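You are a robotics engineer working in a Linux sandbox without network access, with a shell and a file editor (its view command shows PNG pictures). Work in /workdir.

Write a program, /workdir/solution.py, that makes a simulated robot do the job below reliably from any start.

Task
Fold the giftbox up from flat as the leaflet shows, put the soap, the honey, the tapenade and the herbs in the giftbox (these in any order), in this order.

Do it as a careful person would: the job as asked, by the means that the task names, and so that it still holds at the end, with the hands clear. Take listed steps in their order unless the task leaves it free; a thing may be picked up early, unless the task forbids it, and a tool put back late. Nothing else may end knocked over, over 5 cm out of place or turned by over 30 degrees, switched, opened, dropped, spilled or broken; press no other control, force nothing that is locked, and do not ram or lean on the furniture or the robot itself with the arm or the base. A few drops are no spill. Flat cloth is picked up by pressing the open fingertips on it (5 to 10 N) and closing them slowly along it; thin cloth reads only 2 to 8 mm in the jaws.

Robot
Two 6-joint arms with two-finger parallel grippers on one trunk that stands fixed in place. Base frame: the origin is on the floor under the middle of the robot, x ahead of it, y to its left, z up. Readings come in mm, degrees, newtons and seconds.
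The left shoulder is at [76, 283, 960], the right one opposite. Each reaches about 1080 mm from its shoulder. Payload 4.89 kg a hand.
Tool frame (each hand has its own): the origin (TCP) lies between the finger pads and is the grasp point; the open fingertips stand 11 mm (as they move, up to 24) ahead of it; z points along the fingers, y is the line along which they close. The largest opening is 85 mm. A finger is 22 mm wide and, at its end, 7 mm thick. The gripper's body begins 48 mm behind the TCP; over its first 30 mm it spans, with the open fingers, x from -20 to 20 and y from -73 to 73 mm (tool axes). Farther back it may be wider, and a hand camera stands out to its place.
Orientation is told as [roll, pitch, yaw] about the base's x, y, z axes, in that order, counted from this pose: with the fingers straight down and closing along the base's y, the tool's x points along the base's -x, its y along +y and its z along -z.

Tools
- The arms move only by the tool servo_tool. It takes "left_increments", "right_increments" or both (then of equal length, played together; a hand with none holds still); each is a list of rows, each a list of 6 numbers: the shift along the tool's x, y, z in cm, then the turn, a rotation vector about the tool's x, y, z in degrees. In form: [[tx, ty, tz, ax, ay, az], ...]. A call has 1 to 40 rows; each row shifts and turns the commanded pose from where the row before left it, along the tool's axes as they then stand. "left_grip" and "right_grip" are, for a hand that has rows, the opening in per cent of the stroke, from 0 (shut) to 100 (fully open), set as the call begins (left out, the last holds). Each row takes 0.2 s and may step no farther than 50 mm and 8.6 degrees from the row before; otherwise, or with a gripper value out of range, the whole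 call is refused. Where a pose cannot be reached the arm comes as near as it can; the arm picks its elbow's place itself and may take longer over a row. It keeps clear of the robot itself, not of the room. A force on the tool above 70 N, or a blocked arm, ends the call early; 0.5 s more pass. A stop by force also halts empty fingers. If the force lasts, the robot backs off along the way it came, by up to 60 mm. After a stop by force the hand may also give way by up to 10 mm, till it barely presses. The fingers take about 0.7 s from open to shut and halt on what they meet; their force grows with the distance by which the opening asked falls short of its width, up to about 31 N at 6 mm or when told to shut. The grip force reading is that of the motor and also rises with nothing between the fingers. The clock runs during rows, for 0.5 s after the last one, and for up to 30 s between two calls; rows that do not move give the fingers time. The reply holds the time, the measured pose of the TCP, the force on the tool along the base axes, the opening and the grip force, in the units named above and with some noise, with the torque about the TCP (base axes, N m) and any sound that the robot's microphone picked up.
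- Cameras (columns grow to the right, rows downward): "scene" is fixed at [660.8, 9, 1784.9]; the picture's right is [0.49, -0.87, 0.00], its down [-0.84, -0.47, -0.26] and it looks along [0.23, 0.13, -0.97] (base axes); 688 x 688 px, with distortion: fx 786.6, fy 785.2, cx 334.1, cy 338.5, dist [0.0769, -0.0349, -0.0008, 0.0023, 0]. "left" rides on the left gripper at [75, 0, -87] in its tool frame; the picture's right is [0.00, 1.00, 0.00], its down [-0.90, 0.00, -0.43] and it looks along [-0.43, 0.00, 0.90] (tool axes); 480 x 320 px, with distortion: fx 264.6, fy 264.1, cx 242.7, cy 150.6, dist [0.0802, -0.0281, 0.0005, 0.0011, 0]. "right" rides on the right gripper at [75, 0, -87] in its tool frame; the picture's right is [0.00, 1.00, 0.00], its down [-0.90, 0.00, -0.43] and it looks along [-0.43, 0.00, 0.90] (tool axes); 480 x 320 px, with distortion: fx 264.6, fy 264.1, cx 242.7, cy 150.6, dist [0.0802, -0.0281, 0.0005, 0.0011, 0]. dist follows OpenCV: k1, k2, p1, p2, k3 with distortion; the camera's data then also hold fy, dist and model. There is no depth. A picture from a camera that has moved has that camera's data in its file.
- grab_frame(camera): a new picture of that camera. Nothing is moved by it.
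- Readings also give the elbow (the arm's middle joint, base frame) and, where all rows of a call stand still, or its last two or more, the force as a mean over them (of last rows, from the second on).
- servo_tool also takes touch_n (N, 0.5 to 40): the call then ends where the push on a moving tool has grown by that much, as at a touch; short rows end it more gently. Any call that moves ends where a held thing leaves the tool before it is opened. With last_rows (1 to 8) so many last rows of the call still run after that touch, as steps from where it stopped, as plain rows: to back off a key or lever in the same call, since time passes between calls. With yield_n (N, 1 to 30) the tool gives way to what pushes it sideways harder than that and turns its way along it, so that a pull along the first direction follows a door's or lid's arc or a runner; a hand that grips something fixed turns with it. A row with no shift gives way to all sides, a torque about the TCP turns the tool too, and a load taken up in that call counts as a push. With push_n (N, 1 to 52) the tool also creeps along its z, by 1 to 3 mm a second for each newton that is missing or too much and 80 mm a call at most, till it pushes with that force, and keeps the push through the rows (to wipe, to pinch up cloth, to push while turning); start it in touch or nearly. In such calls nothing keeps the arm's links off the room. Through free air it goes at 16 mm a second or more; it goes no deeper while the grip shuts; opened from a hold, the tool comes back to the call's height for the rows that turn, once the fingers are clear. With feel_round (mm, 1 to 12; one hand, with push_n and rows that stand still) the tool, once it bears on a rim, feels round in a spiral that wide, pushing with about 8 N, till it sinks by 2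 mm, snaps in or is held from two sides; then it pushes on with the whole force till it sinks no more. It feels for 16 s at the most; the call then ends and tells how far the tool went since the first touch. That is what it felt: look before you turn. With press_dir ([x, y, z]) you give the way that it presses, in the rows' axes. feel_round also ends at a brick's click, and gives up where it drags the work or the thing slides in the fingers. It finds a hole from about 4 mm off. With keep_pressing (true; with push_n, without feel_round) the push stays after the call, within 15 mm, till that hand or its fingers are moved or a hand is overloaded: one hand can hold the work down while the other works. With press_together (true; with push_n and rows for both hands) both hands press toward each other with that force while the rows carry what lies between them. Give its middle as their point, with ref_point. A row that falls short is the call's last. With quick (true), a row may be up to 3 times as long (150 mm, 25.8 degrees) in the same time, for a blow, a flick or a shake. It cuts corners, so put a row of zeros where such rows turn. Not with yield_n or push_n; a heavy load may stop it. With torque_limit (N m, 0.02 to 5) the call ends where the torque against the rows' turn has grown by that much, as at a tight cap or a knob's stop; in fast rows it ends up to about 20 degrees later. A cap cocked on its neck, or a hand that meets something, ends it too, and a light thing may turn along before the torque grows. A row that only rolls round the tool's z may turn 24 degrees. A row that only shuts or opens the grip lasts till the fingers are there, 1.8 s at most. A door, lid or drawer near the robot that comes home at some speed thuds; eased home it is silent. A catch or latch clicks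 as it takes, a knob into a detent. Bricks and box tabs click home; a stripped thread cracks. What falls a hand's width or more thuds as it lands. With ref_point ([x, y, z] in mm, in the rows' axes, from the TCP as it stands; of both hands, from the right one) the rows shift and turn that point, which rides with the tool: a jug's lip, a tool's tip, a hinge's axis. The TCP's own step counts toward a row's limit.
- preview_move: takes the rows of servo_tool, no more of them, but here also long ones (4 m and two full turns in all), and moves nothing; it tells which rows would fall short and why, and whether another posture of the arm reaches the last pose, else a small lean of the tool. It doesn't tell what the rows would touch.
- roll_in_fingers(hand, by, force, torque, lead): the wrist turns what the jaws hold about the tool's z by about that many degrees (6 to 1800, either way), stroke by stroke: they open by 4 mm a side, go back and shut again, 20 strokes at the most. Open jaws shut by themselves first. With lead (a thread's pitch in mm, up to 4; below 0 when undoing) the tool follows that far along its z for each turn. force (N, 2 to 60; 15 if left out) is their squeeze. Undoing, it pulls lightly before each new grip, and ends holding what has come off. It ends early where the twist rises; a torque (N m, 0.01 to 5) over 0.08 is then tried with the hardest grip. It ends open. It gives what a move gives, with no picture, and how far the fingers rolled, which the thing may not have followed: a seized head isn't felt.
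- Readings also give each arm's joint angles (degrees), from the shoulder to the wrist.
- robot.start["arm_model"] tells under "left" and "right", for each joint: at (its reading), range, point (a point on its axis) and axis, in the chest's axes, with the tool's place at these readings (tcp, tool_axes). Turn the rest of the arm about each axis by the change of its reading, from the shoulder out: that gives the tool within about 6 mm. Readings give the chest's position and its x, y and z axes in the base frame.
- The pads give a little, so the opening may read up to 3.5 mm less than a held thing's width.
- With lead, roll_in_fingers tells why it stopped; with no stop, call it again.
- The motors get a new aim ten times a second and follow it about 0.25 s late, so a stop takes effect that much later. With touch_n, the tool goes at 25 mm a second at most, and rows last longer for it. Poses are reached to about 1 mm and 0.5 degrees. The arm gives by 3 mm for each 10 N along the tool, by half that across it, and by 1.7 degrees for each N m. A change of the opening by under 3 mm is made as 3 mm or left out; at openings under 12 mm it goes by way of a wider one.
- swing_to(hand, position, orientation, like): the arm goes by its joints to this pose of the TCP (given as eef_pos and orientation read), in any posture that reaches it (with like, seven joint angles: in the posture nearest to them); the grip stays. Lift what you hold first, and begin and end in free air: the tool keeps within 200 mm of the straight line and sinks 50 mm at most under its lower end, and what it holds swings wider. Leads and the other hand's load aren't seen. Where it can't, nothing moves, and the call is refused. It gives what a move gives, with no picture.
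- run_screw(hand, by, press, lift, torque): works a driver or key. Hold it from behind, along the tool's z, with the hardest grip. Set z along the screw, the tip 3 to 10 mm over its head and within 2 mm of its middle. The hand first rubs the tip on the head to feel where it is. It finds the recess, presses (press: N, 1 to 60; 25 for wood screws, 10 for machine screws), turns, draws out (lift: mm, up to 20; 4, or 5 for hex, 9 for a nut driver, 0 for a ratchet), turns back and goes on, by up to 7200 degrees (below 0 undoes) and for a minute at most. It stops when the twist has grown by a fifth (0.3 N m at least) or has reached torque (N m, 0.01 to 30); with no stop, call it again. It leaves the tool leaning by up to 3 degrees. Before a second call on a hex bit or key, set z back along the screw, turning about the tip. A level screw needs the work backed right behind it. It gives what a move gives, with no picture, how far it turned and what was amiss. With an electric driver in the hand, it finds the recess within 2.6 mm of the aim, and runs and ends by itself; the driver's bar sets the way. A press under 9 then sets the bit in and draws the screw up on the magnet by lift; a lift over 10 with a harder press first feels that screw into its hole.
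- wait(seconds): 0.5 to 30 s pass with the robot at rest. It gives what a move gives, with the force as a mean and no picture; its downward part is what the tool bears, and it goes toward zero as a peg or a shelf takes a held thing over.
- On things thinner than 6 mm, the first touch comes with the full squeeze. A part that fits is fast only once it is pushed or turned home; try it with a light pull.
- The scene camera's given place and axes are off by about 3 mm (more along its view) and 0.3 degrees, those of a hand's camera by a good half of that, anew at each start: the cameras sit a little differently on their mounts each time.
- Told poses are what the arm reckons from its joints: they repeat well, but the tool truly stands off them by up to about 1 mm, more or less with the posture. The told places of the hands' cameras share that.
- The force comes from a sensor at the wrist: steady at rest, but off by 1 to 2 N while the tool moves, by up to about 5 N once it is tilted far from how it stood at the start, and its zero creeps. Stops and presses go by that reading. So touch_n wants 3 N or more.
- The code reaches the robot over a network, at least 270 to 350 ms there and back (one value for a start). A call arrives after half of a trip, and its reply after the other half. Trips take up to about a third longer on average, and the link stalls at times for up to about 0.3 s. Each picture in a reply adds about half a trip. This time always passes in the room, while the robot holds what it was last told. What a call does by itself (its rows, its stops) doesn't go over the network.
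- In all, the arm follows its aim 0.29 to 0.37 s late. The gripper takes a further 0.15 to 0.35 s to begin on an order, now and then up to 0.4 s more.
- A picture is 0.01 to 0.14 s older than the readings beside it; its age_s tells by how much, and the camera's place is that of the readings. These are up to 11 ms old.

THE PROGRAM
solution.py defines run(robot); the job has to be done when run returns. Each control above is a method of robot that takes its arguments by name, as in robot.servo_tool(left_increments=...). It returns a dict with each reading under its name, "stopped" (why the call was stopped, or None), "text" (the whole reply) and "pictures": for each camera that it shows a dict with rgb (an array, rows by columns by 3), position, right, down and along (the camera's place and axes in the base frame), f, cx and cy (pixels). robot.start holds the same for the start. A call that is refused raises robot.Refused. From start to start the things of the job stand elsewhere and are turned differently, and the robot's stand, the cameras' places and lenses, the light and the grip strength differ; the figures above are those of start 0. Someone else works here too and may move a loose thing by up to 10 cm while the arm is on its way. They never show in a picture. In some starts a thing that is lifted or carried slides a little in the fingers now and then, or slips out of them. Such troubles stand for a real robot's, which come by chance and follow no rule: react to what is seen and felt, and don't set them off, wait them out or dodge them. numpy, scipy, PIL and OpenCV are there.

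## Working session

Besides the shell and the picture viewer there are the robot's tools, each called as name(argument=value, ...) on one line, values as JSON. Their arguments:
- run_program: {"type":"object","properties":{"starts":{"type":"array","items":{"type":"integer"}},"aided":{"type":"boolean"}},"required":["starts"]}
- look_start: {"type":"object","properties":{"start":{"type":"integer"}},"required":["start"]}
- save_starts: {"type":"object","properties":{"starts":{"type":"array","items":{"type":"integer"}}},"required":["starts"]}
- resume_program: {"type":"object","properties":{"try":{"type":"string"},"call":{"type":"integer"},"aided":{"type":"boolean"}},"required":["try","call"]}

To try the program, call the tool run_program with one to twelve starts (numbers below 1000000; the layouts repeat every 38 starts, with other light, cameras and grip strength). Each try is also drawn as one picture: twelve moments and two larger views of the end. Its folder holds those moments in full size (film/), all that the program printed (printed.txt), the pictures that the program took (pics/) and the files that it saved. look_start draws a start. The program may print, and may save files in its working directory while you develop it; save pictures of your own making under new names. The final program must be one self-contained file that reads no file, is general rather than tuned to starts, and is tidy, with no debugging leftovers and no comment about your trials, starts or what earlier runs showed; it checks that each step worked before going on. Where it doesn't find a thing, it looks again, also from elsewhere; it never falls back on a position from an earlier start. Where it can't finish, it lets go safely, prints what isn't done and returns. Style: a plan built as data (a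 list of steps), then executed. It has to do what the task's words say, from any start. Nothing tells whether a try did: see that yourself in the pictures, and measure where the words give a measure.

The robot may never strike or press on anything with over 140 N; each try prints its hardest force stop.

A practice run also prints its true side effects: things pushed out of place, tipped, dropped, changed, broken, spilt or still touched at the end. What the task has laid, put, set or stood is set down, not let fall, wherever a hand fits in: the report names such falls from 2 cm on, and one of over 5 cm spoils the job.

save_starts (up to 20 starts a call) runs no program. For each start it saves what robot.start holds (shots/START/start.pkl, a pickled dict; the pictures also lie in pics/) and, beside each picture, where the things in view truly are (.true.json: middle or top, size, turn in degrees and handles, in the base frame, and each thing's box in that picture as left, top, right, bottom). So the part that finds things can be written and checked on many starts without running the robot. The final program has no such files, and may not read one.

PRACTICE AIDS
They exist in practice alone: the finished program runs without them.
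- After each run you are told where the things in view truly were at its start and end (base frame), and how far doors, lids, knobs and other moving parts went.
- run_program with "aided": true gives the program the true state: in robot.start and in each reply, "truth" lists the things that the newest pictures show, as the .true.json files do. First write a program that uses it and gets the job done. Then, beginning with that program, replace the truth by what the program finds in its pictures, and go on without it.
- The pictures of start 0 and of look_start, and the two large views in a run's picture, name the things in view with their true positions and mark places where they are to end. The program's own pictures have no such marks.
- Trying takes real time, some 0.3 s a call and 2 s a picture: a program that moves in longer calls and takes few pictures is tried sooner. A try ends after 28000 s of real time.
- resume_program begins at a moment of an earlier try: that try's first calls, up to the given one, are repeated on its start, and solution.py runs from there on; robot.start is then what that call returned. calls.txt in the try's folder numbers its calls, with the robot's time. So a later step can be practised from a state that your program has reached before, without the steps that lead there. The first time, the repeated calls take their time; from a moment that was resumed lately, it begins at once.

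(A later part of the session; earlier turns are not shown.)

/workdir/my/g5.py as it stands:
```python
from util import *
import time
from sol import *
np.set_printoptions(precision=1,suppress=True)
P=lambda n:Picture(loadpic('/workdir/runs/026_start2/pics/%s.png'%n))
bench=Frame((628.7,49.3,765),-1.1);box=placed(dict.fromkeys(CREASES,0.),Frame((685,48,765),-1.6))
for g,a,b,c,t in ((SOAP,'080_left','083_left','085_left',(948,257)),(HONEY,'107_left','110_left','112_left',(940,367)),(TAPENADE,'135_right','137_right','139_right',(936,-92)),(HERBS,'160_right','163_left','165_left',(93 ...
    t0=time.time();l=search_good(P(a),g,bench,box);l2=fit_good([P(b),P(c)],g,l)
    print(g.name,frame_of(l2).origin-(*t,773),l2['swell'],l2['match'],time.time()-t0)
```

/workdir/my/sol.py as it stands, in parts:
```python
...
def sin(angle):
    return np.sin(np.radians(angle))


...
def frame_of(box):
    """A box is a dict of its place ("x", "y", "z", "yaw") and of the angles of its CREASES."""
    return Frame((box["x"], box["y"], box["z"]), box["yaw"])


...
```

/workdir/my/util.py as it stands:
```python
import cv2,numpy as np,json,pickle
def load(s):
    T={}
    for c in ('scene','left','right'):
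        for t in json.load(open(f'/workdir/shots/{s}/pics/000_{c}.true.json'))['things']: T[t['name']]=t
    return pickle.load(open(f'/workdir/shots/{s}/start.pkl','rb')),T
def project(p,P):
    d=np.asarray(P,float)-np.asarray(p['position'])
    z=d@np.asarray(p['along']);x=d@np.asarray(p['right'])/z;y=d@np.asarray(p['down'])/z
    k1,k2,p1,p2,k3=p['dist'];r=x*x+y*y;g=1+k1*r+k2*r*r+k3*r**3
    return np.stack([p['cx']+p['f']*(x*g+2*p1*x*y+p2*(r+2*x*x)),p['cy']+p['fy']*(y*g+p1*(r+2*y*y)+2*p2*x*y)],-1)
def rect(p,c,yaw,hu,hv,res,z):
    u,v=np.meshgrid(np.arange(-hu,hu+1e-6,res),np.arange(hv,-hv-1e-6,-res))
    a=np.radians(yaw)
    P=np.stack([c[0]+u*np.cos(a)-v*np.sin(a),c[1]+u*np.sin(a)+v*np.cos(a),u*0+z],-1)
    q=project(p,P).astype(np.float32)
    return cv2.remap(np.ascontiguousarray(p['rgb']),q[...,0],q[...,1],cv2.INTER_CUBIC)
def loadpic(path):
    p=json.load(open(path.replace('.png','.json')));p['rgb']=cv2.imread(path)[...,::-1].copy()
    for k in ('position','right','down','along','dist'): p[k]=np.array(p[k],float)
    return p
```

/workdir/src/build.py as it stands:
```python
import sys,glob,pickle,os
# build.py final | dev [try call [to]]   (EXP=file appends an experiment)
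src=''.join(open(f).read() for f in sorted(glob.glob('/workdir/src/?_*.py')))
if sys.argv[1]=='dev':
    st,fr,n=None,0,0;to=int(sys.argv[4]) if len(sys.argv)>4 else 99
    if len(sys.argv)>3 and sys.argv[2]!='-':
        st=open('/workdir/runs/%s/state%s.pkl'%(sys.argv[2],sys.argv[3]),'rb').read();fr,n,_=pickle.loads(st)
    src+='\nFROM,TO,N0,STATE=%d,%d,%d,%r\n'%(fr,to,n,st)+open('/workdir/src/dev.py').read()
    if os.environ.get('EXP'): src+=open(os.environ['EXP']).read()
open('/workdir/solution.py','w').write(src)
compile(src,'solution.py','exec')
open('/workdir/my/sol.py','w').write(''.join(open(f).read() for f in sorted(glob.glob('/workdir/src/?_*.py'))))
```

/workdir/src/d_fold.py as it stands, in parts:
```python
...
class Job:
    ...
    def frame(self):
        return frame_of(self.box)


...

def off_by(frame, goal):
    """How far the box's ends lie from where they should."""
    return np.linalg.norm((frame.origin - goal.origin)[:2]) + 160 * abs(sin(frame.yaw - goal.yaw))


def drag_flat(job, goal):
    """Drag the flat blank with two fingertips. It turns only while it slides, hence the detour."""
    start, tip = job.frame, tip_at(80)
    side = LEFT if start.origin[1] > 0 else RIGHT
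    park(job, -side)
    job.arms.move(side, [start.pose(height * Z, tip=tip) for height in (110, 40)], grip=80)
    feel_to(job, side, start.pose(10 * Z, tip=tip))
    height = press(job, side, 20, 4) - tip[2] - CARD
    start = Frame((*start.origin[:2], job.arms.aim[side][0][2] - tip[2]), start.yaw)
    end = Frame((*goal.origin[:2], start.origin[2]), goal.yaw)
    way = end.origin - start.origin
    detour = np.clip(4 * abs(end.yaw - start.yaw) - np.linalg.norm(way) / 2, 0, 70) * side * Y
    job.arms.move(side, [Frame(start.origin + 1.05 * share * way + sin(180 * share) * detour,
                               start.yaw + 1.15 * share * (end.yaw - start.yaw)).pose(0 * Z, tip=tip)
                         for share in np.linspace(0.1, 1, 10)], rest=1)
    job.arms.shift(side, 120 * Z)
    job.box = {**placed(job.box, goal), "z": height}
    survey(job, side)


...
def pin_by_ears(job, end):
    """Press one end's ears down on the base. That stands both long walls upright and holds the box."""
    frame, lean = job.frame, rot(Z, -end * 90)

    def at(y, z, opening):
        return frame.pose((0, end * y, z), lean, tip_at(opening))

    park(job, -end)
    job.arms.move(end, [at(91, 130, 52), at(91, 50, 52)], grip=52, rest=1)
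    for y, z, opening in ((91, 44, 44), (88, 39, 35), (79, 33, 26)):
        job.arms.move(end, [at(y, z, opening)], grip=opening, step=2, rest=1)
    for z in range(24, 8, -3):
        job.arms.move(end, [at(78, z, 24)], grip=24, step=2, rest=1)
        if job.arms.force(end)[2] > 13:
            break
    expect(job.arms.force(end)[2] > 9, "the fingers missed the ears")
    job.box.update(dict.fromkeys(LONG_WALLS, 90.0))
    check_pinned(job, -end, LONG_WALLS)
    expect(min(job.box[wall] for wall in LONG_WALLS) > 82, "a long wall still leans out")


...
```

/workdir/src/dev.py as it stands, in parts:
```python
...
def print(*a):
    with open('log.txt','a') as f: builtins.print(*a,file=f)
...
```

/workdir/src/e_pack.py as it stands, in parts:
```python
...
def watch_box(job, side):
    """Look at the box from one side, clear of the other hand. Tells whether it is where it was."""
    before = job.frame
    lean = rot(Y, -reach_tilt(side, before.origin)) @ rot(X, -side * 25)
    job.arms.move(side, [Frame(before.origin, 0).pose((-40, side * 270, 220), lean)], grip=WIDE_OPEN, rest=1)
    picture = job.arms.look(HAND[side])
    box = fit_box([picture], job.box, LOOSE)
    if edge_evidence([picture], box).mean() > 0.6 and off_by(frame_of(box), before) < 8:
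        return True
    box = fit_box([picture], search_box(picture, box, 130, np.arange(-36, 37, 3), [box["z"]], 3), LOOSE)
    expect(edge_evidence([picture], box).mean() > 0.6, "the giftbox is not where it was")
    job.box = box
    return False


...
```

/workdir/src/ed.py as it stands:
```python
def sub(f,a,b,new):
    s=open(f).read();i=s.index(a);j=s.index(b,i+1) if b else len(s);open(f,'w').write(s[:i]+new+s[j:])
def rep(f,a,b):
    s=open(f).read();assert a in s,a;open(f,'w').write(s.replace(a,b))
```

```bash
cd /workdir; sed 's/  */ /g' runs/041_start12/log.txt | cut -c1-170 | grep -vE "w 85.3" | head -70
```

```text
 SURVEYr q0.99 [678.3 51.3 765.1] -0.7 w-1=77 w+1=78 o+1=53 o-1=41 ERR [0.3 1.3 0.1] 0.3 BW=76 FW=77 LBE=84 LFE=85 LOW=40 RBE=83 RFE=82 ROW=51
{('wall', 1): np.float64(77.8848277324996), ('ear', -1, 1): 87.0, ('ear', 1, 1): 87.0, ('outer', 1): np.float64(52.55808799209278), ('top', 1): 45, ('inner', 1): 0}
STEP 11 roll the left end wall over its ears call 187 t 415.0
 .188 r [676.5 -39.3 835. ] F [0.6 0.1 0.2] w 52.5 oF 0.4 
 .189 r [677.3 -39.1 831. ] F [-0.2 0.2 0.8] w 44.5 oF 0.4 
 .190 r [677.7 -37.2 828.7] F [-0.1 0. 3.7] w 35.1 oF 0.3 
 .191 r [677.6 -26.9 823.2] F [ 0. -0.3 4. ] w 25.5 oF 0.2 
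 .192 r [678.5 -25.7 819.2] F [ 0.5 -0.8 13.3] w 24.7 oF 0.2 
 PIN q0.99 [678.4 54.2 765.1] -0.8 w-1=94 w+1=94 o+1=53 o-1=41 ERR [0.4 4.2 0.1] 0.2
 .195 l [679.5 220.8 837.9] F [-0.3 -0.2 0.1] w 40.3 oF 11.9 BW=92 FW=92 ROW=49
 .196 l [679.9 144.4 857.7] F [-0.4 -0.3 0.9] w 40.0 oF 11.7 ROW=75 RWT=63
 .197 l [678.8 136.4 833.7] F [-0.1 -0.7 1.3] w 40.3 oF 11.8 ROW=73 RWT=96
 .198 l [678.9 134.5 826.2] F [-3.3 -1. 6.7] w 40.8 oF 11.6 RIW=53 ROW=76 RWT=65
 .199 l [679.1 130.6 819.3] F [-0.7 0.1 1.5] w 29.1 oF 11.8 RIW=56 ROW=85 RWT=73
 .200 l [678.9 135.6 801.8] F [-0.2 -1.4 1.9] w 22.1 oF 11.8 RIW=67 ROW=89 RWT=94
 .201 l [679.5 134.4 796.7] F [-0.4 -5. 5.3] w 18.7 oF 11.7 RIW=70 ROW=89 RWT=94
 .202 l [679.5 135.9 796.9] F [ 1.1 -5.7 4.4] w 14.0 oF 11.9 RIW=84 ROW=89 RWT=84
 .203 l [679.6 139.3 796.7] F [-1.5 -1.4 5.3] w 6.5 oF 11.7 RIW=106 ROW=90 RWT=74
 .204 l [679.5 139.5 796.2] F [-0.2 -0.2 0.5] w 80.1 oF 11.5 RIW=104 ROW=90 RWT=75
 .205 l [580.2 400.8 997.9] F [-0.8 -0.9 0.3] w 80.1 oF 11.4 
 .206 r [677.3 -26.7 943.2] F [ 0.6 0.1 -0.3] w 23.1 oF 0.2 
 .207 r [ 604.7 126.6 1028.3] F [-0.1 -0.3 -0.2] w 84.8 oF 0.7 
 .209 r [ 698.7 -24.6 1037.5] F [-0.2 0.4 0.2] w 84.8 oF 0.4 
 SURVEYr q0.99 [675.8 52.9 765.1] -0.1 w-1=88 w+1=88 o+1=90 o-1=40 ERR [-1.2 2.9 0.1] 0.9 BW=84 FW=91 LBE=84 LFE=88 LOW=40 RBE=90 RFE=90 RIW=102 ROW=90 RWT=77
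STEP 12 press the left tabs home call 210 t 465.5
 .211 r [676. 142.1 844.6] F [0.4 0.1 0.3] w 0.0 oF 0.4 
 .212 r [676. 142. 835.2] F [ 0.4 -0.1 1.6] w 0.0 oF 0.2 touch
 .213 r [675.9 142. 834.9] F [-0.3 -0.5 4.8] w 0.0 oF 0.7 
 .214 r [675.8 141.9 834.6] F [ 1.1 -0.5 8.9] w 0.0 oF 0.4 
 TEXT 214 ['heard: click, click']
 .215 r [676.4 140.6 902.8] F [-0.1 0.5 -0.2] w 0.0 oF 0.5 
STEP 13 roll the right end wall over its ears call 215 t 476.0
 .216 r [ 579.2 -300.3 1000. ] F [0.8 0.3 0.2] w 0.0 oF 0.0 
 .217 l [676. 87.4 851.1] F [-0.5 -1. -0.5] w 0.0 oF -0.2 
 .218 l [675.8 87.6 798.2] F [-0.2 -0.7 0.1] w 0.0 oF -0.2 
 .219 l [676.3 87.7 792.8] F [-0.5 -0.6 0.6] w 0.0 oF 0.0 touch
 .220 l [676.1 87.6 792.2] F [-3.2 -0.2 19.2] w 0.0 oF -0.1 
 PIN q0.84 [676. 51.5 765.1] -0.2 w-1=88 w+1=88 o+1=90 o-1=40 ERR [-1. 1.5 0.1] 0.8
 .223 r [ 674.9 -142.7 804.7] F [ 1.4 -1.3 1.3] w 40.3 oF 19.6 BW=87 FW=90 RIW=90 ROW=89 RWT=89
 .224 r [675.9 -64.4 867.8] F [ 1. -0.3 0.4] w 40.3 oF 20.3 BW=87 FW=90 LOW=90 RIW=90 ROW=89 RWT=89
 .225 r [676.2 -32.9 839.8] F [-0.6 0.3 1.6] w 40.3 oF 20.1 LOW=90 LWT=67 RIW=90 ROW=89 RWT=89
 .226 r [675.8 -30.8 823.6] F [-0.1 0.6 1.7] w 40.3 oF 20.3 LOW=90 LWT=98 RIW=90 ROW=89 RWT=89
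 .227 r [676.1 -26.6 819.7] F [2.3 0. 2. ] w 29.6 oF 20.4 LOW=90 LWT=102 RIW=90 ROW=89 RWT=89
 .228 r [675.7 -30.9 805.7] F [0.4 0.8 1.2] w 20.0 oF 1.9 stopped in row 5 (right hand): the held thing left the tool LIW=48 LOW=90 LWT=104 RIW=90 ROW=89 RWT=89
 .229 l [676.1 87.4 792.2] F [-3.1 -1.6 22.3] w 0.0 oF -0.3 LIW=48 LOW=90 LWT=103 RIW=90 ROW=89 RWT=89
 .230 r [675.7 -31.8 802.7] F [0.1 1.2 1.4] w 19.5 oF 22.6 LIW=53 LOW=91 LWT=104 RIW=90 ROW=89 RWT=89
 .231 r [676.2 -31.5 796.8] F [-0.2 0.1 5.6] w 19.2 oF 21.8 LIW=58 LOW=90 LWT=102 RIW=90 ROW=89 RWT=89
 .232 r [676.4 -34.3 797.1] F [-0.1 -2. 6.3] w 14.0 oF 22.0 LIW=88 LOW=89 LWT=82 RIW=90 ROW=89 RWT=89
 .233 r [676.5 -37.4 796.9] F [-3.1 -4.7 10.2] w 6.5 oF 22.2 LIW=107 LOW=90 LWT=74 RIW=90 ROW=89 RWT=89
 .234 r [676.4 -37.8 796.9] F [ 0.7 0.3 -0.3] w 80.1 oF 23.0 LIW=97 LOW=89 LWT=82 RIW=90 ROW=89 RWT=89
 .235 r [ 579. -298.4 998.2] F [ 0.4 0. -0.2] w 80.1 oF 22.1 
 .236 l [674.8 88. 912.8] F [-0.7 -1.2 -0.4] w 0.0 oF 0.3 
 SURVEYl q0.95 [677.4 51.3 765.1] -0.7 w-1=88 w+1=88 o+1=90 o-1=90 ERR [0.4 0.3 0.1] 0.3 BW=87 FW=90 LBE=90 LFE=90 LIW=97 LOW=89 LWT=82 RBE=90 RFE=90 RIW=90 ROW=89 RWT=89
STEP 14 press the right tabs home call 240 t 535.0
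 .241 l [676. -37.6 844.6] F [-0.5 -0.9 1.5] w 0.0 oF 0.1 
 .242 l [676.4 -37. 835.2] F [-1.1 -0.7 1.2] w 0.0 oF 0.1 touch
 TEXT 242 ['heard: click, click']
 .243 l [676.7 -36.8 903.1] F [ 0.1 -0.7 0.3] w 0.0 oF 0.0 
```

```bash
cd /workdir/src && sed -i 's/for wall in LONG_WALLS) > 82/for wall in LONG_WALLS) > 85/' d_fold.py && python3 build.py dev && cd ../my && python3 g5.py | tail -3
```

```text
honey [ 0.6 -0.1  0.5] -0.03 0.95686287 0.29877758026123047
tapenade [ 1.4 -1.2 -0.5] -0.09 0.9867566 0.13918185234069824
herbs [-1.7  0.1  3.5] -0.06999999999999999 0.9174332 0.24172186851501465
```

run_program(starts=[17,18,21,23,25,12], aided=true)

```text
start 17: the program ran to its end; ended at 803 s after 356 calls; force stops 0; side effects: none; picture: runs/042_start17/film.png
truly, at the start (base frame, mm): giftbox middle [777.0, 144.0, 766.0], turned 94.0 degrees; soap middle [976.0, 262.0, 786.0], turned -81.0 degrees; giftbox inside top [773.0, 143.0, 767.0], turned 94.0 degrees; honey middle [987.0, 371.0, 796.0], turned -96.0 degrees; tapenade middle [986.0, -92.0, 796.0], turned -91.0 degrees; herbs middle [988.0, 18.0, 798.0], turned -91.0 degrees; giftbox right back ear middle [687.0, 252.0, 766.0], turned to 0.0 degrees (shut 90.0, open 0.0); giftbox left back ear middle [705.0, 23.0, 766.0], turned to 0.0 degrees (shut 90.0, open 0.0); giftbox right inner wall middle [765.0, 304.0, 766.0], turned to 0.0 degrees (shut 90.0, open 0.0); giftbox right wall top middle [767.0, 280.0, 766.0], turned to 0.0 degrees (shut 90.0, open 0.0); giftbox right outer wall middle [769.0, 256.0, 766.0], turned to 0.0 degrees (shut 90.0, open 0.0); giftbox back wall middle [694.0, 137.0, 766.0], turned to -0.0 degrees (shut 90.0, open 0.0); giftbox left inner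 wall middle [789.0, -17.0, 766.0], turned to 0.0 degrees (shut 90.0, open 0.0); giftbox left wall top middle [788.0, 7.0, 766.0], turned to 0.0 degrees (shut 90.0, open 0.0); giftbox left outer wall middle [786.0, 31.0, 766.0], turned to 0.0 degrees (shut 90.0, open 0.0); giftbox right front ear middle [850.0, 264.0, 766.0], turned to 0.0 degrees (shut 90.0, open 0.0)
truly, at the end (base frame, mm): giftbox middle [738.0, 48.0, 766.0], turned -91.0 degrees; soap middle [770.0, 74.0, 780.0], turned -92.0 degrees; giftbox inside top [742.0, 48.0, 767.0], turned -91.0 degrees; honey middle [762.0, 2.0, 790.0], turned -98.0 degrees; tapenade middle [710.0, 5.0, 790.0], turned -92.0 degrees; herbs middle [712.0, 84.0, 792.0], turned -102.0 degrees; giftbox right wall top middle [736.0, -41.0, 810.0], turned to 88.8 degrees (shut 90.0, open 0.0); giftbox left wall top middle [740.0, 137.0, 810.0], turned to 88.5 degrees (shut 90.0, open 0.0); giftbox right outer wall middle [736.0, -43.0, 788.0], turned to 89.4 degrees (shut 90.0, open 0.0); giftbox right inner wall middle [736.0, -38.0, 788.0], turned to 90.2 degrees (shut 90.0, open 0.0); giftbox left outer wall middle [740.0, 139.0, 788.0], turned to 89.4 degrees (shut 90.0, open 0.0); giftbox left inner wall middle [740.0, 134.0, 788.0], turned to 90.5 degrees (shut 90.0, open 0.0); giftbox front wall middle [677.0, 49.0, 788.0], turned to 90.2 degrees (shut 90.0, open 0.0)
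truly, parts that move: giftbox right back ear turns from 90 (shut) to 0 (open) degrees: 0 at the start, -11.2 to 157.2 on the way, 89.5 at the end; giftbox left back ear turns from 90 (shut) to 0 (open) degrees: 0 at the start, -11.2 to 154.4 on the way, 89.5 at the end; giftbox right inner wall turns from 90 (shut) to 0 (open) degrees: 0 at the start, 0 to 95.2 on the way, 90.2 at the end; giftbox right wall top turns from 90 (shut) to 0 (open) degrees: 0 at the start, 0 to 104.3 on the way, 88.8 at the end; giftbox right outer wall turns from 90 (shut) to 0 (open) degrees: 0 at the start, 0 to 90.6 on the way, 89.4 at the end; giftbox back wall turns from 90 (shut) to 0 (open) degrees: -0 at the start, -0 to 143.3 on the way, 90.5 at the end; giftbox left inner wall turns from 90 (shut) to 0 (open) degrees: 0 at the start, 0 to 99 on the way, 90.5 at the end; giftbox left wall top turns from 90 (shut) to 0 (open) degrees: 0 at the start, 0 to 103.7 on the way, 88.5 at the end

start 18: the program ran to its end; ended at 719 s after 324 calls; force stops 0; side effects: none; picture: runs/042_start18/film.png
truly, at the start (base frame, mm): giftbox middle [759.0, 13.0, 766.0], turned 81.0 degrees; soap middle [903.0, 224.0, 786.0], turned -75.0 degrees; giftbox inside top [755.0, 14.0, 767.0], turned 81.0 degrees; honey middle [903.0, 334.0, 796.0], turned -90.0 degrees; tapenade middle [936.0, -142.0, 796.0], turned -91.0 degrees; herbs middle [938.0, -32.0, 798.0], turned -91.0 degrees; giftbox left back ear middle [659.0, -87.0, 766.0], turned to 0.0 degrees (shut 90.0, open 0.0); giftbox left inner wall middle [732.0, -146.0, 766.0], turned to 0.0 degrees (shut 90.0, open 0.0); giftbox left wall top middle [736.0, -122.0, 766.0], turned to 0.0 degrees (shut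 90.0, open 0.0); giftbox left outer wall middle [740.0, -98.0, 766.0], turned to 0.0 degrees (shut 90.0, open 0.0); giftbox right back ear middle [697.0, 140.0, 766.0], turned to 0.0 degrees (shut 90.0, open 0.0); giftbox back wall middle [677.0, 27.0, 766.0], turned to -0.0 degrees (shut 90.0, open 0.0); giftbox left front ear middle [820.0, -114.0, 766.0], turned to 0.0 degrees (shut 90.0, open 0.0); giftbox right inner wall middle [785.0, 172.0, 766.0], turned to 0.0 degrees (shut 90.0, open 0.0); giftbox right wall top middle [781.0, 148.0, 766.0], turned to 0.0 degrees (shut 90.0, open 0.0); giftbox right outer wall middle [777.0, 124.0, 766.0], turned to 0.0 degrees (shut 90.0, open 0.0)
truly, at the end (base frame, mm): giftbox middle [688.0, 49.0, 766.0], turned -91.0 degrees; soap middle [717.0, 76.0, 780.0], turned -91.0 degrees; giftbox inside top [692.0, 49.0, 767.0], turned -91.0 degrees; honey middle [712.0, 4.0, 790.0], turned -91.0 degrees; tapenade middle [658.0, 4.0, 790.0], turned -92.0 degrees; herbs middle [660.0, 86.0, 792.0], turned -92.0 degrees; giftbox right wall top middle [687.0, -40.0, 810.0], turned to 88.6 degrees (shut 90.0, open 0.0); giftbox left wall top middle [690.0, 138.0, 810.0], turned to 88.5 degrees (shut 90.0, open 0.0); giftbox right outer wall middle [687.0, -42.0, 788.0], turned to 89.4 degrees (shut 90.0, open 0.0); giftbox right inner wall middle [687.0, -37.0, 788.0], turned to 90.4 degrees (shut 90.0, open 0.0); giftbox left outer wall middle [690.0, 140.0, 788.0], turned to 89.4 degrees (shut 90.0, open 0.0); giftbox left inner wall middle [690.0, 135.0, 788.0], turned to 90.6 degrees (shut 90.0, open 0.0); giftbox front wall middle [628.0, 50.0, 788.0], turned to 90.1 degrees (shut 90.0, open 0.0); gift tray middle [903.0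, 274.0, 771.0], turned -90.0 degrees; giftbox back wall middle [749.0, 48.0, 788.0], turned to 90.0 degrees (shut 90.0, open 0.0)
truly, parts that move: giftbox left back ear turns from 90 (shut) to 0 (open) degrees: 0 at the start, -11.5 to 155 on the way, 89.5 at the end; giftbox left inner wall turns from 90 (shut) to 0 (open) degrees: 0 at the start, 0 to 106.2 on the way, 90.6 at the end; giftbox left wall top turns from 90 (shut) to 0 (open) degrees: 0 at the start, 0 to 103.6 on the way, 88.5 at the end; giftbox left outer wall turns from 90 (shut) to 0 (open) degrees: 0 at the start, 0 to 90.2 on the way, 89.4 at the end; giftbox right back ear turns from 90 (shut) to 0 (open) degrees: 0 at the start, -11.5 to 157 on the way, 89.5 at the end; giftbox back wall turns from 90 (shut) to 0 (open) degrees: -0 at the start, -0 to 143.4 on the way, 90 at the end; giftbox left front ear turns from 90 (shut) to 0 (open) degrees: 0 at the start, -9.7 to 157.8 on the way, 89.5 at the end; giftbox right inner wall turns from 90 (shut) to 0 (open) degrees: 0 at the start, 0 to 107.2 on the way, 90.4 at the end

start 21: the program ran to its end; ended at 701 s after 323 calls; force stops 0; side effects: none; picture: runs/042_start21/film.png
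truly, at the start (base frame, mm): giftbox middle [756.0, 144.0, 766.0], turned -104.0 degrees; soap middle [937.0, 261.0, 786.0], turned -73.0 degrees; giftbox inside top [759.0, 143.0, 767.0], turned -104.0 degrees; honey middle [934.0, 371.0, 796.0], turned -88.0 degrees; tapenade middle [936.0, -92.0, 796.0], turned -91.0 degrees; herbs middle [938.0, 18.0, 798.0], turned -91.0 degrees; giftbox left front ear middle [705.0, 275.0, 766.0], turned to 0.0 degrees (shut 90.0, open 0.0); giftbox right inner wall middle [716.0, -13.0, 766.0], turned to 0.0 degrees (shut 90.0, open 0.0); giftbox front wall middle [675.0, 164.0, 766.0], turned to 0.0 degrees (shut 90.0, open 0.0); giftbox right wall top middle [722.0, 10.0, 766.0], turned to 0.0 degrees (shut 90.0, open 0.0); giftbox right front ear middle [648.0, 52.0, 766.0], turned to 0.0 degrees (shut 90.0, open 0.0); giftbox left inner wall middle [795.0, 300.0, 766.0], turned to 0.0 degrees (shut 90.0, open 0.0); giftbox left wall top middle [789.0, 277.0, 766.0], turned to 0.0 degrees (shut 90.0, open 0.0); giftbox left outer wall middle [783.0, 253.0, 766.0], turned to 0.0 degrees (shut 90.0, open 0.0); giftbox right outer wall middle [728.0, 34.0, 766.0], turned to 0.0 degrees (shut 90.0, open 0.0); giftbox right back ear middle [806.0, 12.0, 766.0], turned to 0.0 degrees (shut 90.0, open 0.0)
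truly, at the end (base frame, mm): giftbox middle [689.0, 50.0, 766.0], turned 89.0 degrees; soap middle [717.0, 75.0, 780.0], turned -91.0 degrees; giftbox inside top [685.0, 50.0, 767.0], turned 89.0 degrees; honey middle [712.0, 5.0, 790.0], turned -89.0 degrees; tapenade middle [661.0, 6.0, 790.0], turned -92.0 degrees; herbs middle [664.0, 87.0, 792.0], turned -92.0 degrees; giftbox left wall top middle [687.0, -39.0, 810.0], turned to 87.8 degrees (shut 90.0, open 0.0); giftbox right wall top middle [690.0, 138.0, 810.0], turned to 88.5 degrees (shut 90.0, open 0.0); giftbox right back ear middle [656.0, 139.0, 786.0], turned to 89.5 degrees (shut 90.0, open 0.0); giftbox left outer wall middle [687.0, -42.0, 788.0], turned to 89.4 degrees (shut 90.0, open 0.0); giftbox right outer wall middle [690.0, 141.0, 788.0], turned to 89.4 degrees (shut 90.0, open 0.0); giftbox left inner wall middle [687.0, -36.0, 789.0], turned to 91.2 degrees (shut 90.0, open 0.0); giftbox right inner wall middle [690.0, 135.0, 788.0], turned to 90.6 degrees (shut 90.0, open 0.0); giftbox back wall middle [628.0, 51.0, 788.0], turned to 90.1 degrees (shut 90.0, open 0.0); gift tray middle [936.0, 311.0, 771.0], turned -88.0 degrees; giftbox front wall middle [750.0, 48.0, 788.0], turned to 89.4 degrees (shut 90.0, open 0.0)
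truly, parts that move: giftbox left front ear turns from 90 (shut) to 0 (open) degrees: 0 at the start, -12.8 to 158.7 on the way, 89.5 at the end; giftbox right inner wall turns from 90 (shut) to 0 (open) degrees: 0 at the start, 0 to 103.1 on the way, 90.6 at the end; giftbox front wall turns from 90 (shut) to 0 (open) degrees: 0 at the start, 0 to 144 on the way, 89.4 at the end; giftbox right wall top turns from 90 (shut) to 0 (open) degrees: 0 at the start, 0 to 102.9 on the way, 88.5 at the end; giftbox right front ear turns from 90 (shut) to 0 (open) degrees: 0 at the start, -12.8 to 157 on the way, 89.5 at the end; giftbox left inner wall turns from 90 (shut) to 0 (open) degrees: 0 at the start, 0 to 92.9 on the way, 91.2 at the end; giftbox left wall top turns from 90 (shut) to 0 (open) degrees: 0 at the start, 0 to 103.8 on the way, 87.8 at the end; giftbox left outer wall turns from 90 (shut) to 0 (open) degrees: 0 at the start, 0 to 90.6 on the way, 89.4 at the end

start 23: the program ran to its end; ended at 734 s after 332 calls; force stops 0; side effects: none; picture: runs/042_start23/film.png
truly, at the start (base frame, mm): giftbox middle [714.0, 5.0, 766.0], turned -110.0 degrees; soap middle [941.0, 160.0, 786.0], turned -72.0 degrees; giftbox inside top [718.0, 4.0, 767.0], turned -110.0 degrees; honey middle [934.0, 270.0, 796.0], turned -87.0 degrees; tapenade middle [936.0, -192.0, 796.0], turned -91.0 degrees; herbs middle [938.0, -82.0, 798.0], turned -91.0 degrees; giftbox left front ear middle [677.0, 141.0, 766.0], turned to 0.0 degrees (shut 90.0, open 0.0); giftbox right inner wall middle [660.0, -146.0, 766.0], turned to 0.0 degrees (shut 90.0, open 0.0); giftbox left inner wall middle [769.0, 157.0, 766.0], turned to 0.0 degrees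 (shut 90.0, open 0.0); giftbox right wall top middle [668.0, -124.0, 766.0], turned to 0.0 degrees (shut 90.0, open 0.0); giftbox right back ear middle [752.0, -130.0, 766.0], turned to 0.0 degrees (shut 90.0, open 0.0); giftbox left wall top middle [761.0, 135.0, 766.0], turned to 0.0 degrees (shut 90.0, open 0.0); giftbox right outer wall middle [676.0, -101.0, 766.0], turned to 0.0 degrees (shut 90.0, open 0.0); giftbox left outer wall middle [753.0, 112.0, 766.0], turned to 0.0 degrees (shut 90.0, open 0.0); giftbox right front ear middle [599.0, -75.0, 766.0], turned to 0.0 degrees (shut 90.0, open 0.0); gift tray middle [938.0, 210.0, 771.0], turned -87.0 degrees
truly, at the end (base frame, mm): giftbox middle [689.0, 46.0, 766.0], turned 88.0 degrees; soap middle [720.0, 71.0, 780.0], turned -92.0 degrees; giftbox inside top [685.0, 47.0, 767.0], turned 88.0 degrees; honey middle [715.0, 1.0, 790.0], turned -88.0 degrees; tapenade middle [660.0, 4.0, 790.0], turned -93.0 degrees; herbs middle [661.0, 85.0, 792.0], turned -93.0 degrees; giftbox left wall top middle [687.0, -42.0, 810.0], turned to 88.5 degrees (shut 90.0, open 0.0); giftbox right wall top middle [692.0, 135.0, 810.0], turned to 88.5 degrees (shut 90.0, open 0.0); giftbox left outer wall middle [686.0, -45.0, 788.0], turned to 89.4 degrees (shut 90.0, open 0.0); giftbox left inner wall middle [687.0, -39.0, 788.0], turned to 90.6 degrees (shut 90.0, open 0.0); giftbox right outer wall middle [692.0, 137.0, 788.0], turned to 89.4 degrees (shut 90.0, open 0.0); giftbox right inner wall middle [692.0, 132.0, 788.0], turned to 90.6 degrees (shut 90.0, open 0.0); giftbox back wall middle [628.0, 48.0, 788.0], turned to 90.2 degrees (shut 90.0, open 0.0); giftbox front wall middle [750.0, 45.0, 788.0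], turned to 90.0 degrees (shut 90.0, open 0.0)
truly, parts that move: giftbox left front ear turns from 90 (shut) to 0 (open) degrees: 0 at the start, -13.2 to 159.8 on the way, 89.5 at the end; giftbox right inner wall turns from 90 (shut) to 0 (open) degrees: 0 at the start, 0 to 105.9 on the way, 90.6 at the end; giftbox left inner wall turns from 90 (shut) to 0 (open) degrees: 0 at the start, 0 to 102.5 on the way, 90.6 at the end; giftbox right wall top turns from 90 (shut) to 0 (open) degrees: 0 at the start, 0 to 103.5 on the way, 88.5 at the end; giftbox right back ear turns from 90 (shut) to 0 (open) degrees: 0 at the start, -14 to 158.3 on the way, 89.5 at the end; giftbox left wall top turns from 90 (shut) to 0 (open) degrees: 0 at the start, 0 to 104 on the way, 88.5 at the end; giftbox right outer wall turns from 90 (shut) to 0 (open) degrees: 0 at the start, 0 to 90.1 on the way, 89.4 at the end; giftbox left outer wall turns from 90 (shut) to 0 (open) degrees: 0 at the start, 0 to 90.6 on the way, 89.4 at the end

start 25: the program ran to its end; ended at 735 s after 328 calls; force stops 0; side effects: none; picture: runs/042_start25/film.png
truly, at the start (base frame, mm): giftbox middle [794.0, 63.0, 766.0], turned -74.0 degrees; soap middle [988.0, 169.0, 786.0], turned -63.0 degrees; giftbox inside top [798.0, 64.0, 767.0], turned -74.0 degrees; honey middle [965.0, 277.0, 796.0], turned -78.0 degrees; tapenade middle [979.0, -192.0, 796.0], turned -86.0 degrees; herbs middle [972.0, -82.0, 798.0], turned -86.0 degrees; giftbox left inner wall middle [750.0, 219.0, 766.0], turned to 0.0 degrees (shut 90.0, open 0.0); giftbox left front ear middle [684.0, 152.0, 766.0], turned to 0.0 degrees (shut 90.0, open 0.0); giftbox left wall top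 middle [757.0, 196.0, 766.0], turned to 0.0 degrees (shut 90.0, open 0.0); giftbox right front ear middle [746.0, -69.0, 766.0], turned to 0.0 degrees (shut 90.0, open 0.0); giftbox left outer wall middle [763.0, 172.0, 766.0], turned to 0.0 degrees (shut 90.0, open 0.0); giftbox front wall middle [714.0, 41.0, 766.0], turned to 0.0 degrees (shut 90.0, open 0.0); giftbox left back ear middle [841.0, 196.0, 766.0], turned to 0.0 degrees (shut 90.0, open 0.0); giftbox right inner wall middle [837.0, -92.0, 766.0], turned to 0.0 degrees (shut 90.0, open 0.0); giftbox right wall top middle [830.0, -69.0, 766.0], turned to 0.0 degrees (shut 90.0, open 0.0); giftbox right outer wall middle [824.0, -46.0, 766.0], turned to 0.0 degrees (shut 90.0, open 0.0)
truly, at the end (base frame, mm): giftbox middle [737.0, 50.0, 766.0], turned 89.0 degrees; soap middle [765.0, 75.0, 780.0], turned -91.0 degrees; giftbox inside top [733.0, 50.0, 767.0], turned 89.0 degrees; honey middle [763.0, 4.0, 790.0], turned -79.0 degrees; tapenade middle [705.0, 5.0, 790.0], turned -87.0 degrees; herbs middle [708.0, 85.0, 792.0], turned -87.0 degrees; giftbox left wall top middle [736.0, -39.0, 810.0], turned to 88.6 degrees (shut 90.0, open 0.0); giftbox right wall top middle [739.0, 139.0, 810.0], turned to 88.9 degrees (shut 90.0, open 0.0); giftbox left outer wall middle [736.0, -41.0, 788.0], turned to 89.4 degrees (shut 90.0, open 0.0); giftbox left inner wall middle [736.0, -36.0, 788.0], turned to 90.5 degrees (shut 90.0, open 0.0); giftbox right outer wall middle [739.0, 141.0, 788.0], turned to 89.4 degrees (shut 90.0, open 0.0); giftbox right inner wall middle [739.0, 136.0, 788.0], turned to 90.1 degrees (shut 90.0, open 0.0); giftbox back wall middle [676.0, 51.0, 788.0], turned to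 90.1 degrees (shut 90.0, open 0.0)
truly, parts that move: giftbox left inner wall turns from 90 (shut) to 0 (open) degrees: 0 at the start, 0 to 92.6 on the way, 90.5 at the end; giftbox left front ear turns from 90 (shut) to 0 (open) degrees: 0 at the start, -12.4 to 158 on the way, 89.5 at the end; giftbox left wall top turns from 90 (shut) to 0 (open) degrees: 0 at the start, 0 to 104.1 on the way, 88.6 at the end; giftbox right front ear turns from 90 (shut) to 0 (open) degrees: 0 at the start, -12.4 to 157 on the way, 89.5 at the end; giftbox left outer wall turns from 90 (shut) to 0 (open) degrees: 0 at the start, 0 to 90.6 on the way, 89.4 at the end; giftbox front wall turns from 90 (shut) to 0 (open) degrees: 0 at the start, 0 to 143.8 on the way, 89.4 at the end; giftbox left back ear turns from 90 (shut) to 0 (open) degrees: 0 at the start, -10.3 to 161.2 on the way, 89.5 at the end; giftbox right inner wall turns from 90 (shut) to 0 (open) degrees: 0 at the start, 0 to 106 on the way, 90.1 at the end

start 12: the program ran to its end; ended at 699 s after 325 calls; force stops 0; side effects: none; picture: runs/042_start12/film.png
truly, at the start (base frame, mm): giftbox middle [780.0, 24.0, 766.0], turned -113.0 degrees; soap middle [993.0, 158.0, 786.0], turned -76.0 degrees; giftbox inside top [784.0, 23.0, 767.0], turned -113.0 degrees; honey middle [995.0, 268.0, 796.0], turned -91.0 degrees; tapenade middle [979.0, -192.0, 796.0], turned -98.0 degrees; herbs middle [994.0, -83.0, 798.0], turned -98.0 degrees; giftbox left front ear middle [750.0, 162.0, 766.0], turned to 0.0 degrees (shut 90.0, open 0.0); giftbox left inner wall middle [844.0, 172.0, 766.0], turned to 0.0 degrees (shut 90.0, open 0.0); giftbox left wall top middle [834.0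, 150.0, 766.0], turned to 0.0 degrees (shut 90.0, open 0.0); giftbox left outer wall middle [825.0, 128.0, 766.0], turned to 0.0 degrees (shut 90.0, open 0.0); giftbox front wall middle [704.0, 57.0, 766.0], turned to 0.0 degrees (shut 90.0, open 0.0); giftbox right front ear middle [660.0, -49.0, 766.0], turned to 0.0 degrees (shut 90.0, open 0.0); giftbox right inner wall middle [716.0, -124.0, 766.0], turned to 0.0 degrees (shut 90.0, open 0.0); giftbox left back ear middle [900.0, 97.0, 766.0], turned to 0.0 degrees (shut 90.0, open 0.0); giftbox right wall top middle [726.0, -102.0, 766.0], turned to 0.0 degrees (shut 90.0, open 0.0); giftbox right outer wall middle [735.0, -80.0, 766.0], turned to 0.0 degrees (shut 90.0, open 0.0)
truly, at the end (base frame, mm): giftbox middle [740.0, 47.0, 766.0], turned 89.0 degrees; soap middle [772.0, 76.0, 780.0], turned -92.0 degrees; giftbox inside top [736.0, 47.0, 767.0], turned 89.0 degrees; honey middle [764.0, 3.0, 790.0], turned -97.0 degrees; tapenade middle [711.0, 2.0, 790.0], turned -99.0 degrees; herbs middle [713.0, 82.0, 792.0], turned -99.0 degrees; giftbox left wall top middle [738.0, -42.0, 810.0], turned to 89.1 degrees (shut 90.0, open 0.0); giftbox right wall top middle [742.0, 135.0, 810.0], turned to 88.5 degrees (shut 90.0, open 0.0); giftbox left outer wall middle [737.0, -44.0, 788.0], turned to 89.4 degrees (shut 90.0, open 0.0); giftbox left inner wall middle [738.0, -39.0, 788.0], turned to 90.0 degrees (shut 90.0, open 0.0); giftbox right outer wall middle [742.0, 138.0, 788.0], turned to 89.4 degrees (shut 90.0, open 0.0); giftbox right inner wall middle [742.0, 132.0, 788.0], turned to 90.5 degrees (shut 90.0, open 0.0); giftbox back wall middle [679.0, 48.0, 788.0], turned to 90.2 degrees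 (shut 90.0, open 0.0)
truly, parts that move: giftbox left front ear turns from 90 (shut) to 0 (open) degrees: 0 at the start, -13.9 to 161.6 on the way, 89.5 at the end; giftbox left inner wall turns from 90 (shut) to 0 (open) degrees: 0 at the start, 0 to 106.9 on the way, 90 at the end; giftbox left wall top turns from 90 (shut) to 0 (open) degrees: 0 at the start, 0 to 103.7 on the way, 89.1 at the end; giftbox left outer wall turns from 90 (shut) to 0 (open) degrees: 0 at the start, 0 to 90.5 on the way, 89.4 at the end; giftbox front wall turns from 90 (shut) to 0 (open) degrees: 0 at the start, 0 to 144.5 on the way, 89.4 at the end; giftbox right front ear turns from 90 (shut) to 0 (open) degrees: 0 at the start, -13.9 to 155.1 on the way, 89.5 at the end; giftbox right inner wall turns from 90 (shut) to 0 (open) degrees: 0 at the start, 0 to 106.5 on the way, 90.5 at the end; giftbox left back ear turns from 90 (shut) to 0 (open) degrees: 0 at the start, -14 to 158.1 on the way, 89.5 at the end
```

```bash
cd /workdir/my && python3 s.py 6
```

```text
042_start12 surv 17 q 0.94 err 3.1@11 pin 0.81 watch 0.72 fit .93 .94 .99 .88 in 1.00 1.00 1.00 1.00 F 21@13 The job is done.
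   step 12 call .186 TEXT 186 ['heard: click, click']
   step 14 call .214 TEXT 214 ['heard: click, click']
042_start17 surv 18 q 0.94 err 4.3@11 pin 0.84 watch 0.93 fit .93 .96 .95 .83 .83 in 1.00 1.00 1.00 0.96 F 19@6 The job is done.
   step 12 call .185 TEXT 185 ['heard: click, click']
   step 14 call .211 TEXT 211 ['heard: click, click']
   step 17 call .267 TROUBLE Trouble('the giftbox does not stay in its place')
   step 19 call .323 TROUBLE Trouble('the herbs slipped out')
042_start18 surv 17 q 0.95 err 2.4@13 pin 0.83 watch 0.9 fit .98 .97 .99 .95 in 1.00 1.00 1.00 1.00 F 23@13 The job is done.
   step 12 call .185 TEXT 185 ['heard: click, click']
   step 14 call .213 TEXT 213 ['heard: click, click']
042_start21 surv 17 q 0.97 err 1.3@11 pin 0.86 watch 0.92 fit .98 .97 .99 .93 in 1.00 1.00 1.00 1.00 F 19@9 The job is done.
   step 12 call .188 TEXT 188 ['heard: click, click']
   step 13 call .205 TEXT 205 ['heard: click, click']
042_start23 surv 17 q 0.96 err 2.3@11 pin 0.86 watch 0.8 fit .94 .96 .99 .95 in 1.00 1.00 1.00 1.00 F 20@10 The job is done.
   step 12 call .190 TEXT 190 ['heard: click, click']
   step 14 call .221 TEXT 221 ['heard: click, click']
042_start25 surv 17 q 0.99 err 1.6@17 pin 0.81 watch 0.86 fit .98 .97 .98 .94 in 1.00 1.00 1.00 1.00 F 19@9 The job is done.
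   step 12 call .189 TEXT 189 ['heard: click, click']
   step 13 call .208 TEXT 208 ['heard: click, click']
```

```bash
cd /workdir; sed 's/  */ /g' runs/042_start17/log.txt | awk '/STEP 17/{f=1} /STEP 18/{f=0} /STEP 19/{f=1} f' | cut -c1-150 | head -75; grep -h WATCH runs/042_start{12,23}/log.txt | sed 's/  */ /g'
```

```text
STEP 17 put the honey in the giftbox call 248 t 592.0
 .249 l [ 865.4 213. 1024.4] F [-0.4 -1. -1. ] w 85.1 oF 0.0 
 FIT1 honey [986.6 369.7 774.4] yaw 0 tip 0 m 0.90 ERR [-0.4 -1.3 1.4] -6.0 0
 FIT1 honey [1104.7 69. 774.4] yaw 0 tip 0 m 0.53 ERR [ 117.7 -302. 1.4] -6.0 0
 FIT1 honey [1116.9 -9.5 774.4] yaw -208 tip 90 m 0.55 ERR [ 129.9 -380.5 1.4] -6.0 0
 .251 l [980.3 399.8 938.1] F [-0.5 -0.7 -1.4] w 85.1 oF 0.2 
 .253 l [921.8 320.4 923.2] F [-0.1 -2.4 -1.4] w 85.1 oF 0.2 
 FIT2 honey [987.5 370.8 772.4] yaw 0 tip 0 m 0.96 ERR [ 0.5 -0.2 -0.6] -6.0 0
 .255 l [976.6 371.8 866.5] F [-0.4 -0.4 -0.9] w 85.1 oF -0.1 
 .257 l [986. 370.6 811.9] F [-0.7 -0.4 -0.5] w 85.1 oF 0.2 
 .258 l [985.9 370.6 812.1] F [-0.9 -0.5 -0.6] w 43.7 oF 0.2 
 .259 l [985.6 370.7 876.7] F [-0.1 -0.8 -2.5] w 43.7 oF -0.2 
 .260 l [761. 3.6 878.4] F [ 0.5 -0.6 -2.3] w 43.7 oF 0.1 
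 .261 r [ 697.7 -231.7 1006.8] F [ 0.3 -0.9 -0.8] w 85.1 oF -2.4 
 WATCH q0.94 [740.4 46.3 765.1] -4.6 w-1=88 w+1=88 o+1=90 o-1=90 ERR [ 2.4 -2.7 0.1] -3.6
 .263 l [761.2 0.5 879.2] F [ 0. -0.4 -2.3] w 43.7 oF -0.5 
 .264 r [ 700. -233.6 1006.8] F [ 0.1 -0.4 -0.4] w 85.1 oF -2.2 
 WATCH q0.96 [737.4 46.7 765.1] -2.1 w-1=88 w+1=88 o+1=90 o-1=90 ERR [-0.6 -2.3 0.1] -1.1
 .266 l [760.3 1.8 878.1] F [-0.2 -0.5 -2.1] w 43.7 oF -0.3 
 .267 r [ 697.2 -233.8 1006.7] F [ 0.4 -0.8 -0.4] w 85.1 oF -2.1 
 WATCH q0.93 [740.2 46.7 765.1] -4.6 w-1=88 w+1=88 o+1=90 o-1=90 ERR [ 2.2 -2.3 0.1] -3.6
 TROUBLE Trouble('the giftbox does not stay in its place')
Trouble when trying to put the honey in the giftbox: the giftbox does not stay in its place.
 .269 l [760.3 1.8 876.4] F [-0.1 -1.4 -2.5] w 43.7 oF -0.3 
 .270 r [ 580. -299.2 1000.6] F [0.3 1. 0. ] w 85.1 oF -1.9 
STEP 17 put the honey in the giftbox call 270 t 631.1
 .271 l [761.6 1.2 877.8] F [ 0. -0.5 -2.1] w 43.7 oF 0.1 
 .272 r [ 700.9 -233.6 1006.1] F [ 0.3 -1.1 -0.6] w 85.1 oF -2.6 
 WATCH q0.96 [737.4 46.7 765.1] -2.1 w-1=88 w+1=88 o+1=90 o-1=90 ERR [-0.6 -2.3 0.1] -1.1
 .274 l [760.5 2. 878.3] F [-0.1 -0.2 -1.9] w 43.7 oF -0.7 
 .275 r [ 697.5 -233.7 1006. ] F [ 0.4 -0.5 -0.5] w 85.1 oF -2.1 
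 WATCH q0.97 [736.9 46.6 765.1] -1.8 w-1=88 w+1=88 o+1=90 o-1=90 ERR [-1.1 -2.4 0.1] -0.8
 .277 l [760.8 1.8 806.2] F [-0.4 -0.7 -0.3] w 43.7 oF -0.5 touch
 .278 l [760.8 1.8 806.2] F [-0.4 -0.9 -0.6] w 52.4 oF -0.5 
 .279 l [760.6 1.9 896. ] F [-0.1 -0.6 -2. ] w 52.4 oF -0.4 
 .280 r [ 579.3 -299.5 1000.6] F [-0.1 0.1 0.2] w 85.1 oF -1.7 
 .281 l [ 628.1 -28.7 1017.2] F [ 0.4 -1.2 -1.3] w 85.1 oF 0.1 
 .283 l [ 719.9 121.7 1037.9] F [-0.3 -1.3 -1.5] w 85.1 oF 0.4 
 SURVEYl q0.99 [737.5 47.4 765.1] -1.2 w-1=88 w+1=88 o+1=90 o-1=90 ERR [-0.5 -0.6 0.1] -0.2 BW=90 FW=90 LBE=90 LFE=90 LIW=90 LOW=89 LWT=88 RBE=90 RFE=
 .285 l [780.5 46.5 965.8] F [-1.1 -0.2 -1.2] w 85.1 oF 0.4 
 INSIDE 1.00 1.00 0.00 0.01
STEP 19 put the herbs in the giftbox call 311 t 707.2
 .312 r [ 858. -126.9 1026.5] F [-0.5 -0.1 0.5] w 85.1 oF -0.9 
 FIT1 herbs [989.1 19. 774.4] yaw 0 tip 0 m 0.82 ERR [1.1 1. 1.4] -1.0 0
 .314 r [ 579. -298.5 1002.5] F [ 0.4 0.9 -0.1] w 85.1 oF -0.9 
 .315 l [930.1 50.1 922.2] F [ 0. -1.4 -1.9] w 85.1 oF 0.0 
 .317 l [882.5 -30.5 887.7] F [ 0.3 -2.9 -1.1] w 85.1 oF 0.0 
 FIT2 herbs [989.1 19. 774.4] yaw 0 tip 0 m 0.83 ERR [1.1 1. 1.4] -1.0 0
 .319 l [954.5 19.3 863.4] F [ 0.5 -1.7 -1.7] w 85.1 oF 0.0 
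 .321 l [983.2 19.5 816.2] F [-0.5 -1.2 -0.8] w 85.1 oF 0.0 
 .322 l [983.1 19.5 816.6] F [-0.5 -1.1 -0.5] w 39.1 oF -0.1 
 .323 l [983.9 18.7 879.8] F [ 0.2 -2.4 -1.1] w 27.0 oF 0.2 stopped in row 3 (left hand): the held thing left the tool
 TROUBLE Trouble('the herbs slipped out')
Trouble when trying to put the herbs in the giftbox: the herbs slipped out.
 .324 l [983.9 18.5 879.5] F [ 0.1 -2.1 -1.2] w 44.5 oF 0.3 
 .325 l [579.1 400.3 998.8] F [-0.6 0.7 -1.3] w 44.5 oF 0.1 
 .326 l [ 627.9 -27. 1015.9] F [ 0.3 -0.9 -1.6] w 85.1 oF 0.3 
 .328 l [ 720.2 123.6 1038.8] F [-1.2 -0.6 -1.2] w 85.1 oF -0.1 
 SURVEYl q0.99 [737.5 47.6 765.1] -1.1 w-1=88 w+1=88 o+1=90 o-1=90 ERR [-0.5 -0.4 0.1] -0.1 BW=90 FW=90 LBE=90 LFE=90 LIW=90 LOW=89 LWT=88 RBE=90 RFE=
STEP 19 put the herbs in the giftbox call 329 t 745.2
 .330 l [ 579.5 400.1 1000. ] F [-0.6 0. -0.6] w 85.1 oF 0.0 
 .331 r [ 858.1 -126.3 1025.1] F [-0.4 -0.2 0.6] w 85.1 oF -1.0 
 FIT1 herbs [990.7 21. 774.4] yaw 0 tip 0 m 0.81 ERR [1.7 2. 1.4] -11.0 0
 .333 r [ 580.1 -300.2 1000.4] F [0.3 0.6 0.5] w 85.1 oF -1.1 
 .334 l [930.8 49.6 925.6] F [ 0.1 -1.2 -1.8] w 85.1 oF 0.1 
 .336 l [884.3 -28.2 888.3] F [ 0.2 -3.3 -1.5] w 85.1 oF 0.3 
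 FIT2 herbs [990.2 20. 774.4] yaw 0 tip 0 m 0.83 ERR [1.2 1. 1.4] -11.0 0
 .338 l [956.4 20.9 864. ] F [-0.2 -2. -1.3] w 85.1 oF 0.2 
 .340 l [984.3 19.6 817.3] F [ 0.1 -1. -1.5] w 85.1 oF 0.3 
 .341 l [984.2 19.5 817.2] F [ 0. -1.2 -1.8] w 38.4 oF 0.3 
 .342 l [984.6 20.1 880.2] F [ 0.3 -2. -1.7] w 38.4 oF 0.1 
 .343 l [705.1 84. 881. ] F [ 0.8 -1.3 -1.9] w 38.4 oF 0.2 
 .344 r [ 697.7 -232.6 1007. ] F [ 0.2 -0.6 -0.5] w 85.1 oF -2.3 
 WATCH q0.97 [737. 45.1 765.1] -1.7 w-1=88 w+1=88 o+1=90 o-1=90 ERR [-1. -2.9 0.1] -0.7
 .346 l [707.1 83.8 811. ] F [ 0.4 -1.4 -0.9] w 38.4 oF -0.4 touch
 WATCH q0.90 [739.4 45.7 765.1] -1.6 w-1=88 w+1=88 o+1=90 o-1=90 ERR [-0.6 -1.3 0.1] -0.6
 WATCH q0.96 [739.4 45.7 765.1] -1.7 w-1=88 w+1=88 o+1=90 o-1=90 ERR [-0.6 -1.3 0.1] -0.7
 WATCH q0.80 [741.4 49.9 765.1] -0.4 w-1=88 w+1=88 o+1=90 o-1=90 ERR [1.4 2.9 0.1] 0.6
 WATCH q0.72 [741.1 49.9 765.1] -0.8 w-1=88 w+1=88 o+1=90 o-1=90 ERR [1.1 2.9 0.1] 0.2
 WATCH q0.92 [688. 45. 764.4] -2.1 w-1=88 w+1=88 o+1=90 o-1=90 ERR [-1. -1. -0.6] -0.1
 WATCH q0.95 [688. 45.2 764.4] -2.0 w-1=88 w+1=88 o+1=90 o-1=90 ERR [-1. -0.8 -0.6] 0.0
 WATCH q0.85 [689. 47.1 764.4] -1.1 w-1=88 w+1=88 o+1=90 o-1=90 ERR [-0. 1.1 -0.6] 0.9
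 WATCH q0.80 [688.8 47. 764.4] -0.9 w-1=88 w+1=88 o+1=90 o-1=90 ERR [-0.2 1. -0.6] 1.1
```

```bash
cd /workdir/src && cat > /tmp/e.py <<'E'
from ed import *
sub('d_fold.py','def off_by','def drag_flat','''def off_by(frame, goal, reach=160):
    """How far those parts of the box that lie within reach of its middle are from where they should be."""
    return np.linalg.norm((frame.origin - goal.origin)[:2]) + reach * abs(sin(frame.yaw - goal.yaw))


''')
rep('e_pack.py','off_by(frame_of(box), before) < 8','off_by(frame_of(box), before, 50) < 9')
E
PYTHONPATH=. python3 /tmp/e.py && python3 build.py dev && cd ../my && cat > h9.py <<'E'
import glob,pickle,numpy as np,re
from util import *
for f in sorted(glob.glob('/workdir/runs/*/truth.pkl')):
    H=pickle.load(open(f,'rb'));s=int(re.search(r'start(\d+)',f)[1]);out=[]
    last={}
    for n in sorted(H):
        for k in ('soap','honey','tapenade','herbs','giftbox'):
            if k in H[n]:
                c=np.array(H[n][k]['centre'])
                if k in last and np.linalg.norm(c-last[k])>6 and ((k!='giftbox' and c[0]>800) or (k=='giftbox' and (n<10 or n>240))): out.append((n,k,(c-last[k]).tolist()))
                last[k]=c
    if out: print(f[14:-10],out)
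E
python3 h9.py
```

```text
030_start33 [(243, 'giftbox', [74.0, 22.0, 0.0])]
030_start4 [(250, 'giftbox', [76.0, 22.0, 0.0])]
030_start9 [(247, 'giftbox', [61.0, -5.0, 0.0])]
033_start24 [(271, 'giftbox', [-5.0, -14.0, 0.0])]
038_start12 [(243, 'giftbox', [-1.0, -10.0, 0.0]), (275, 'giftbox', [-1.0, -12.0, 0.0])]
```

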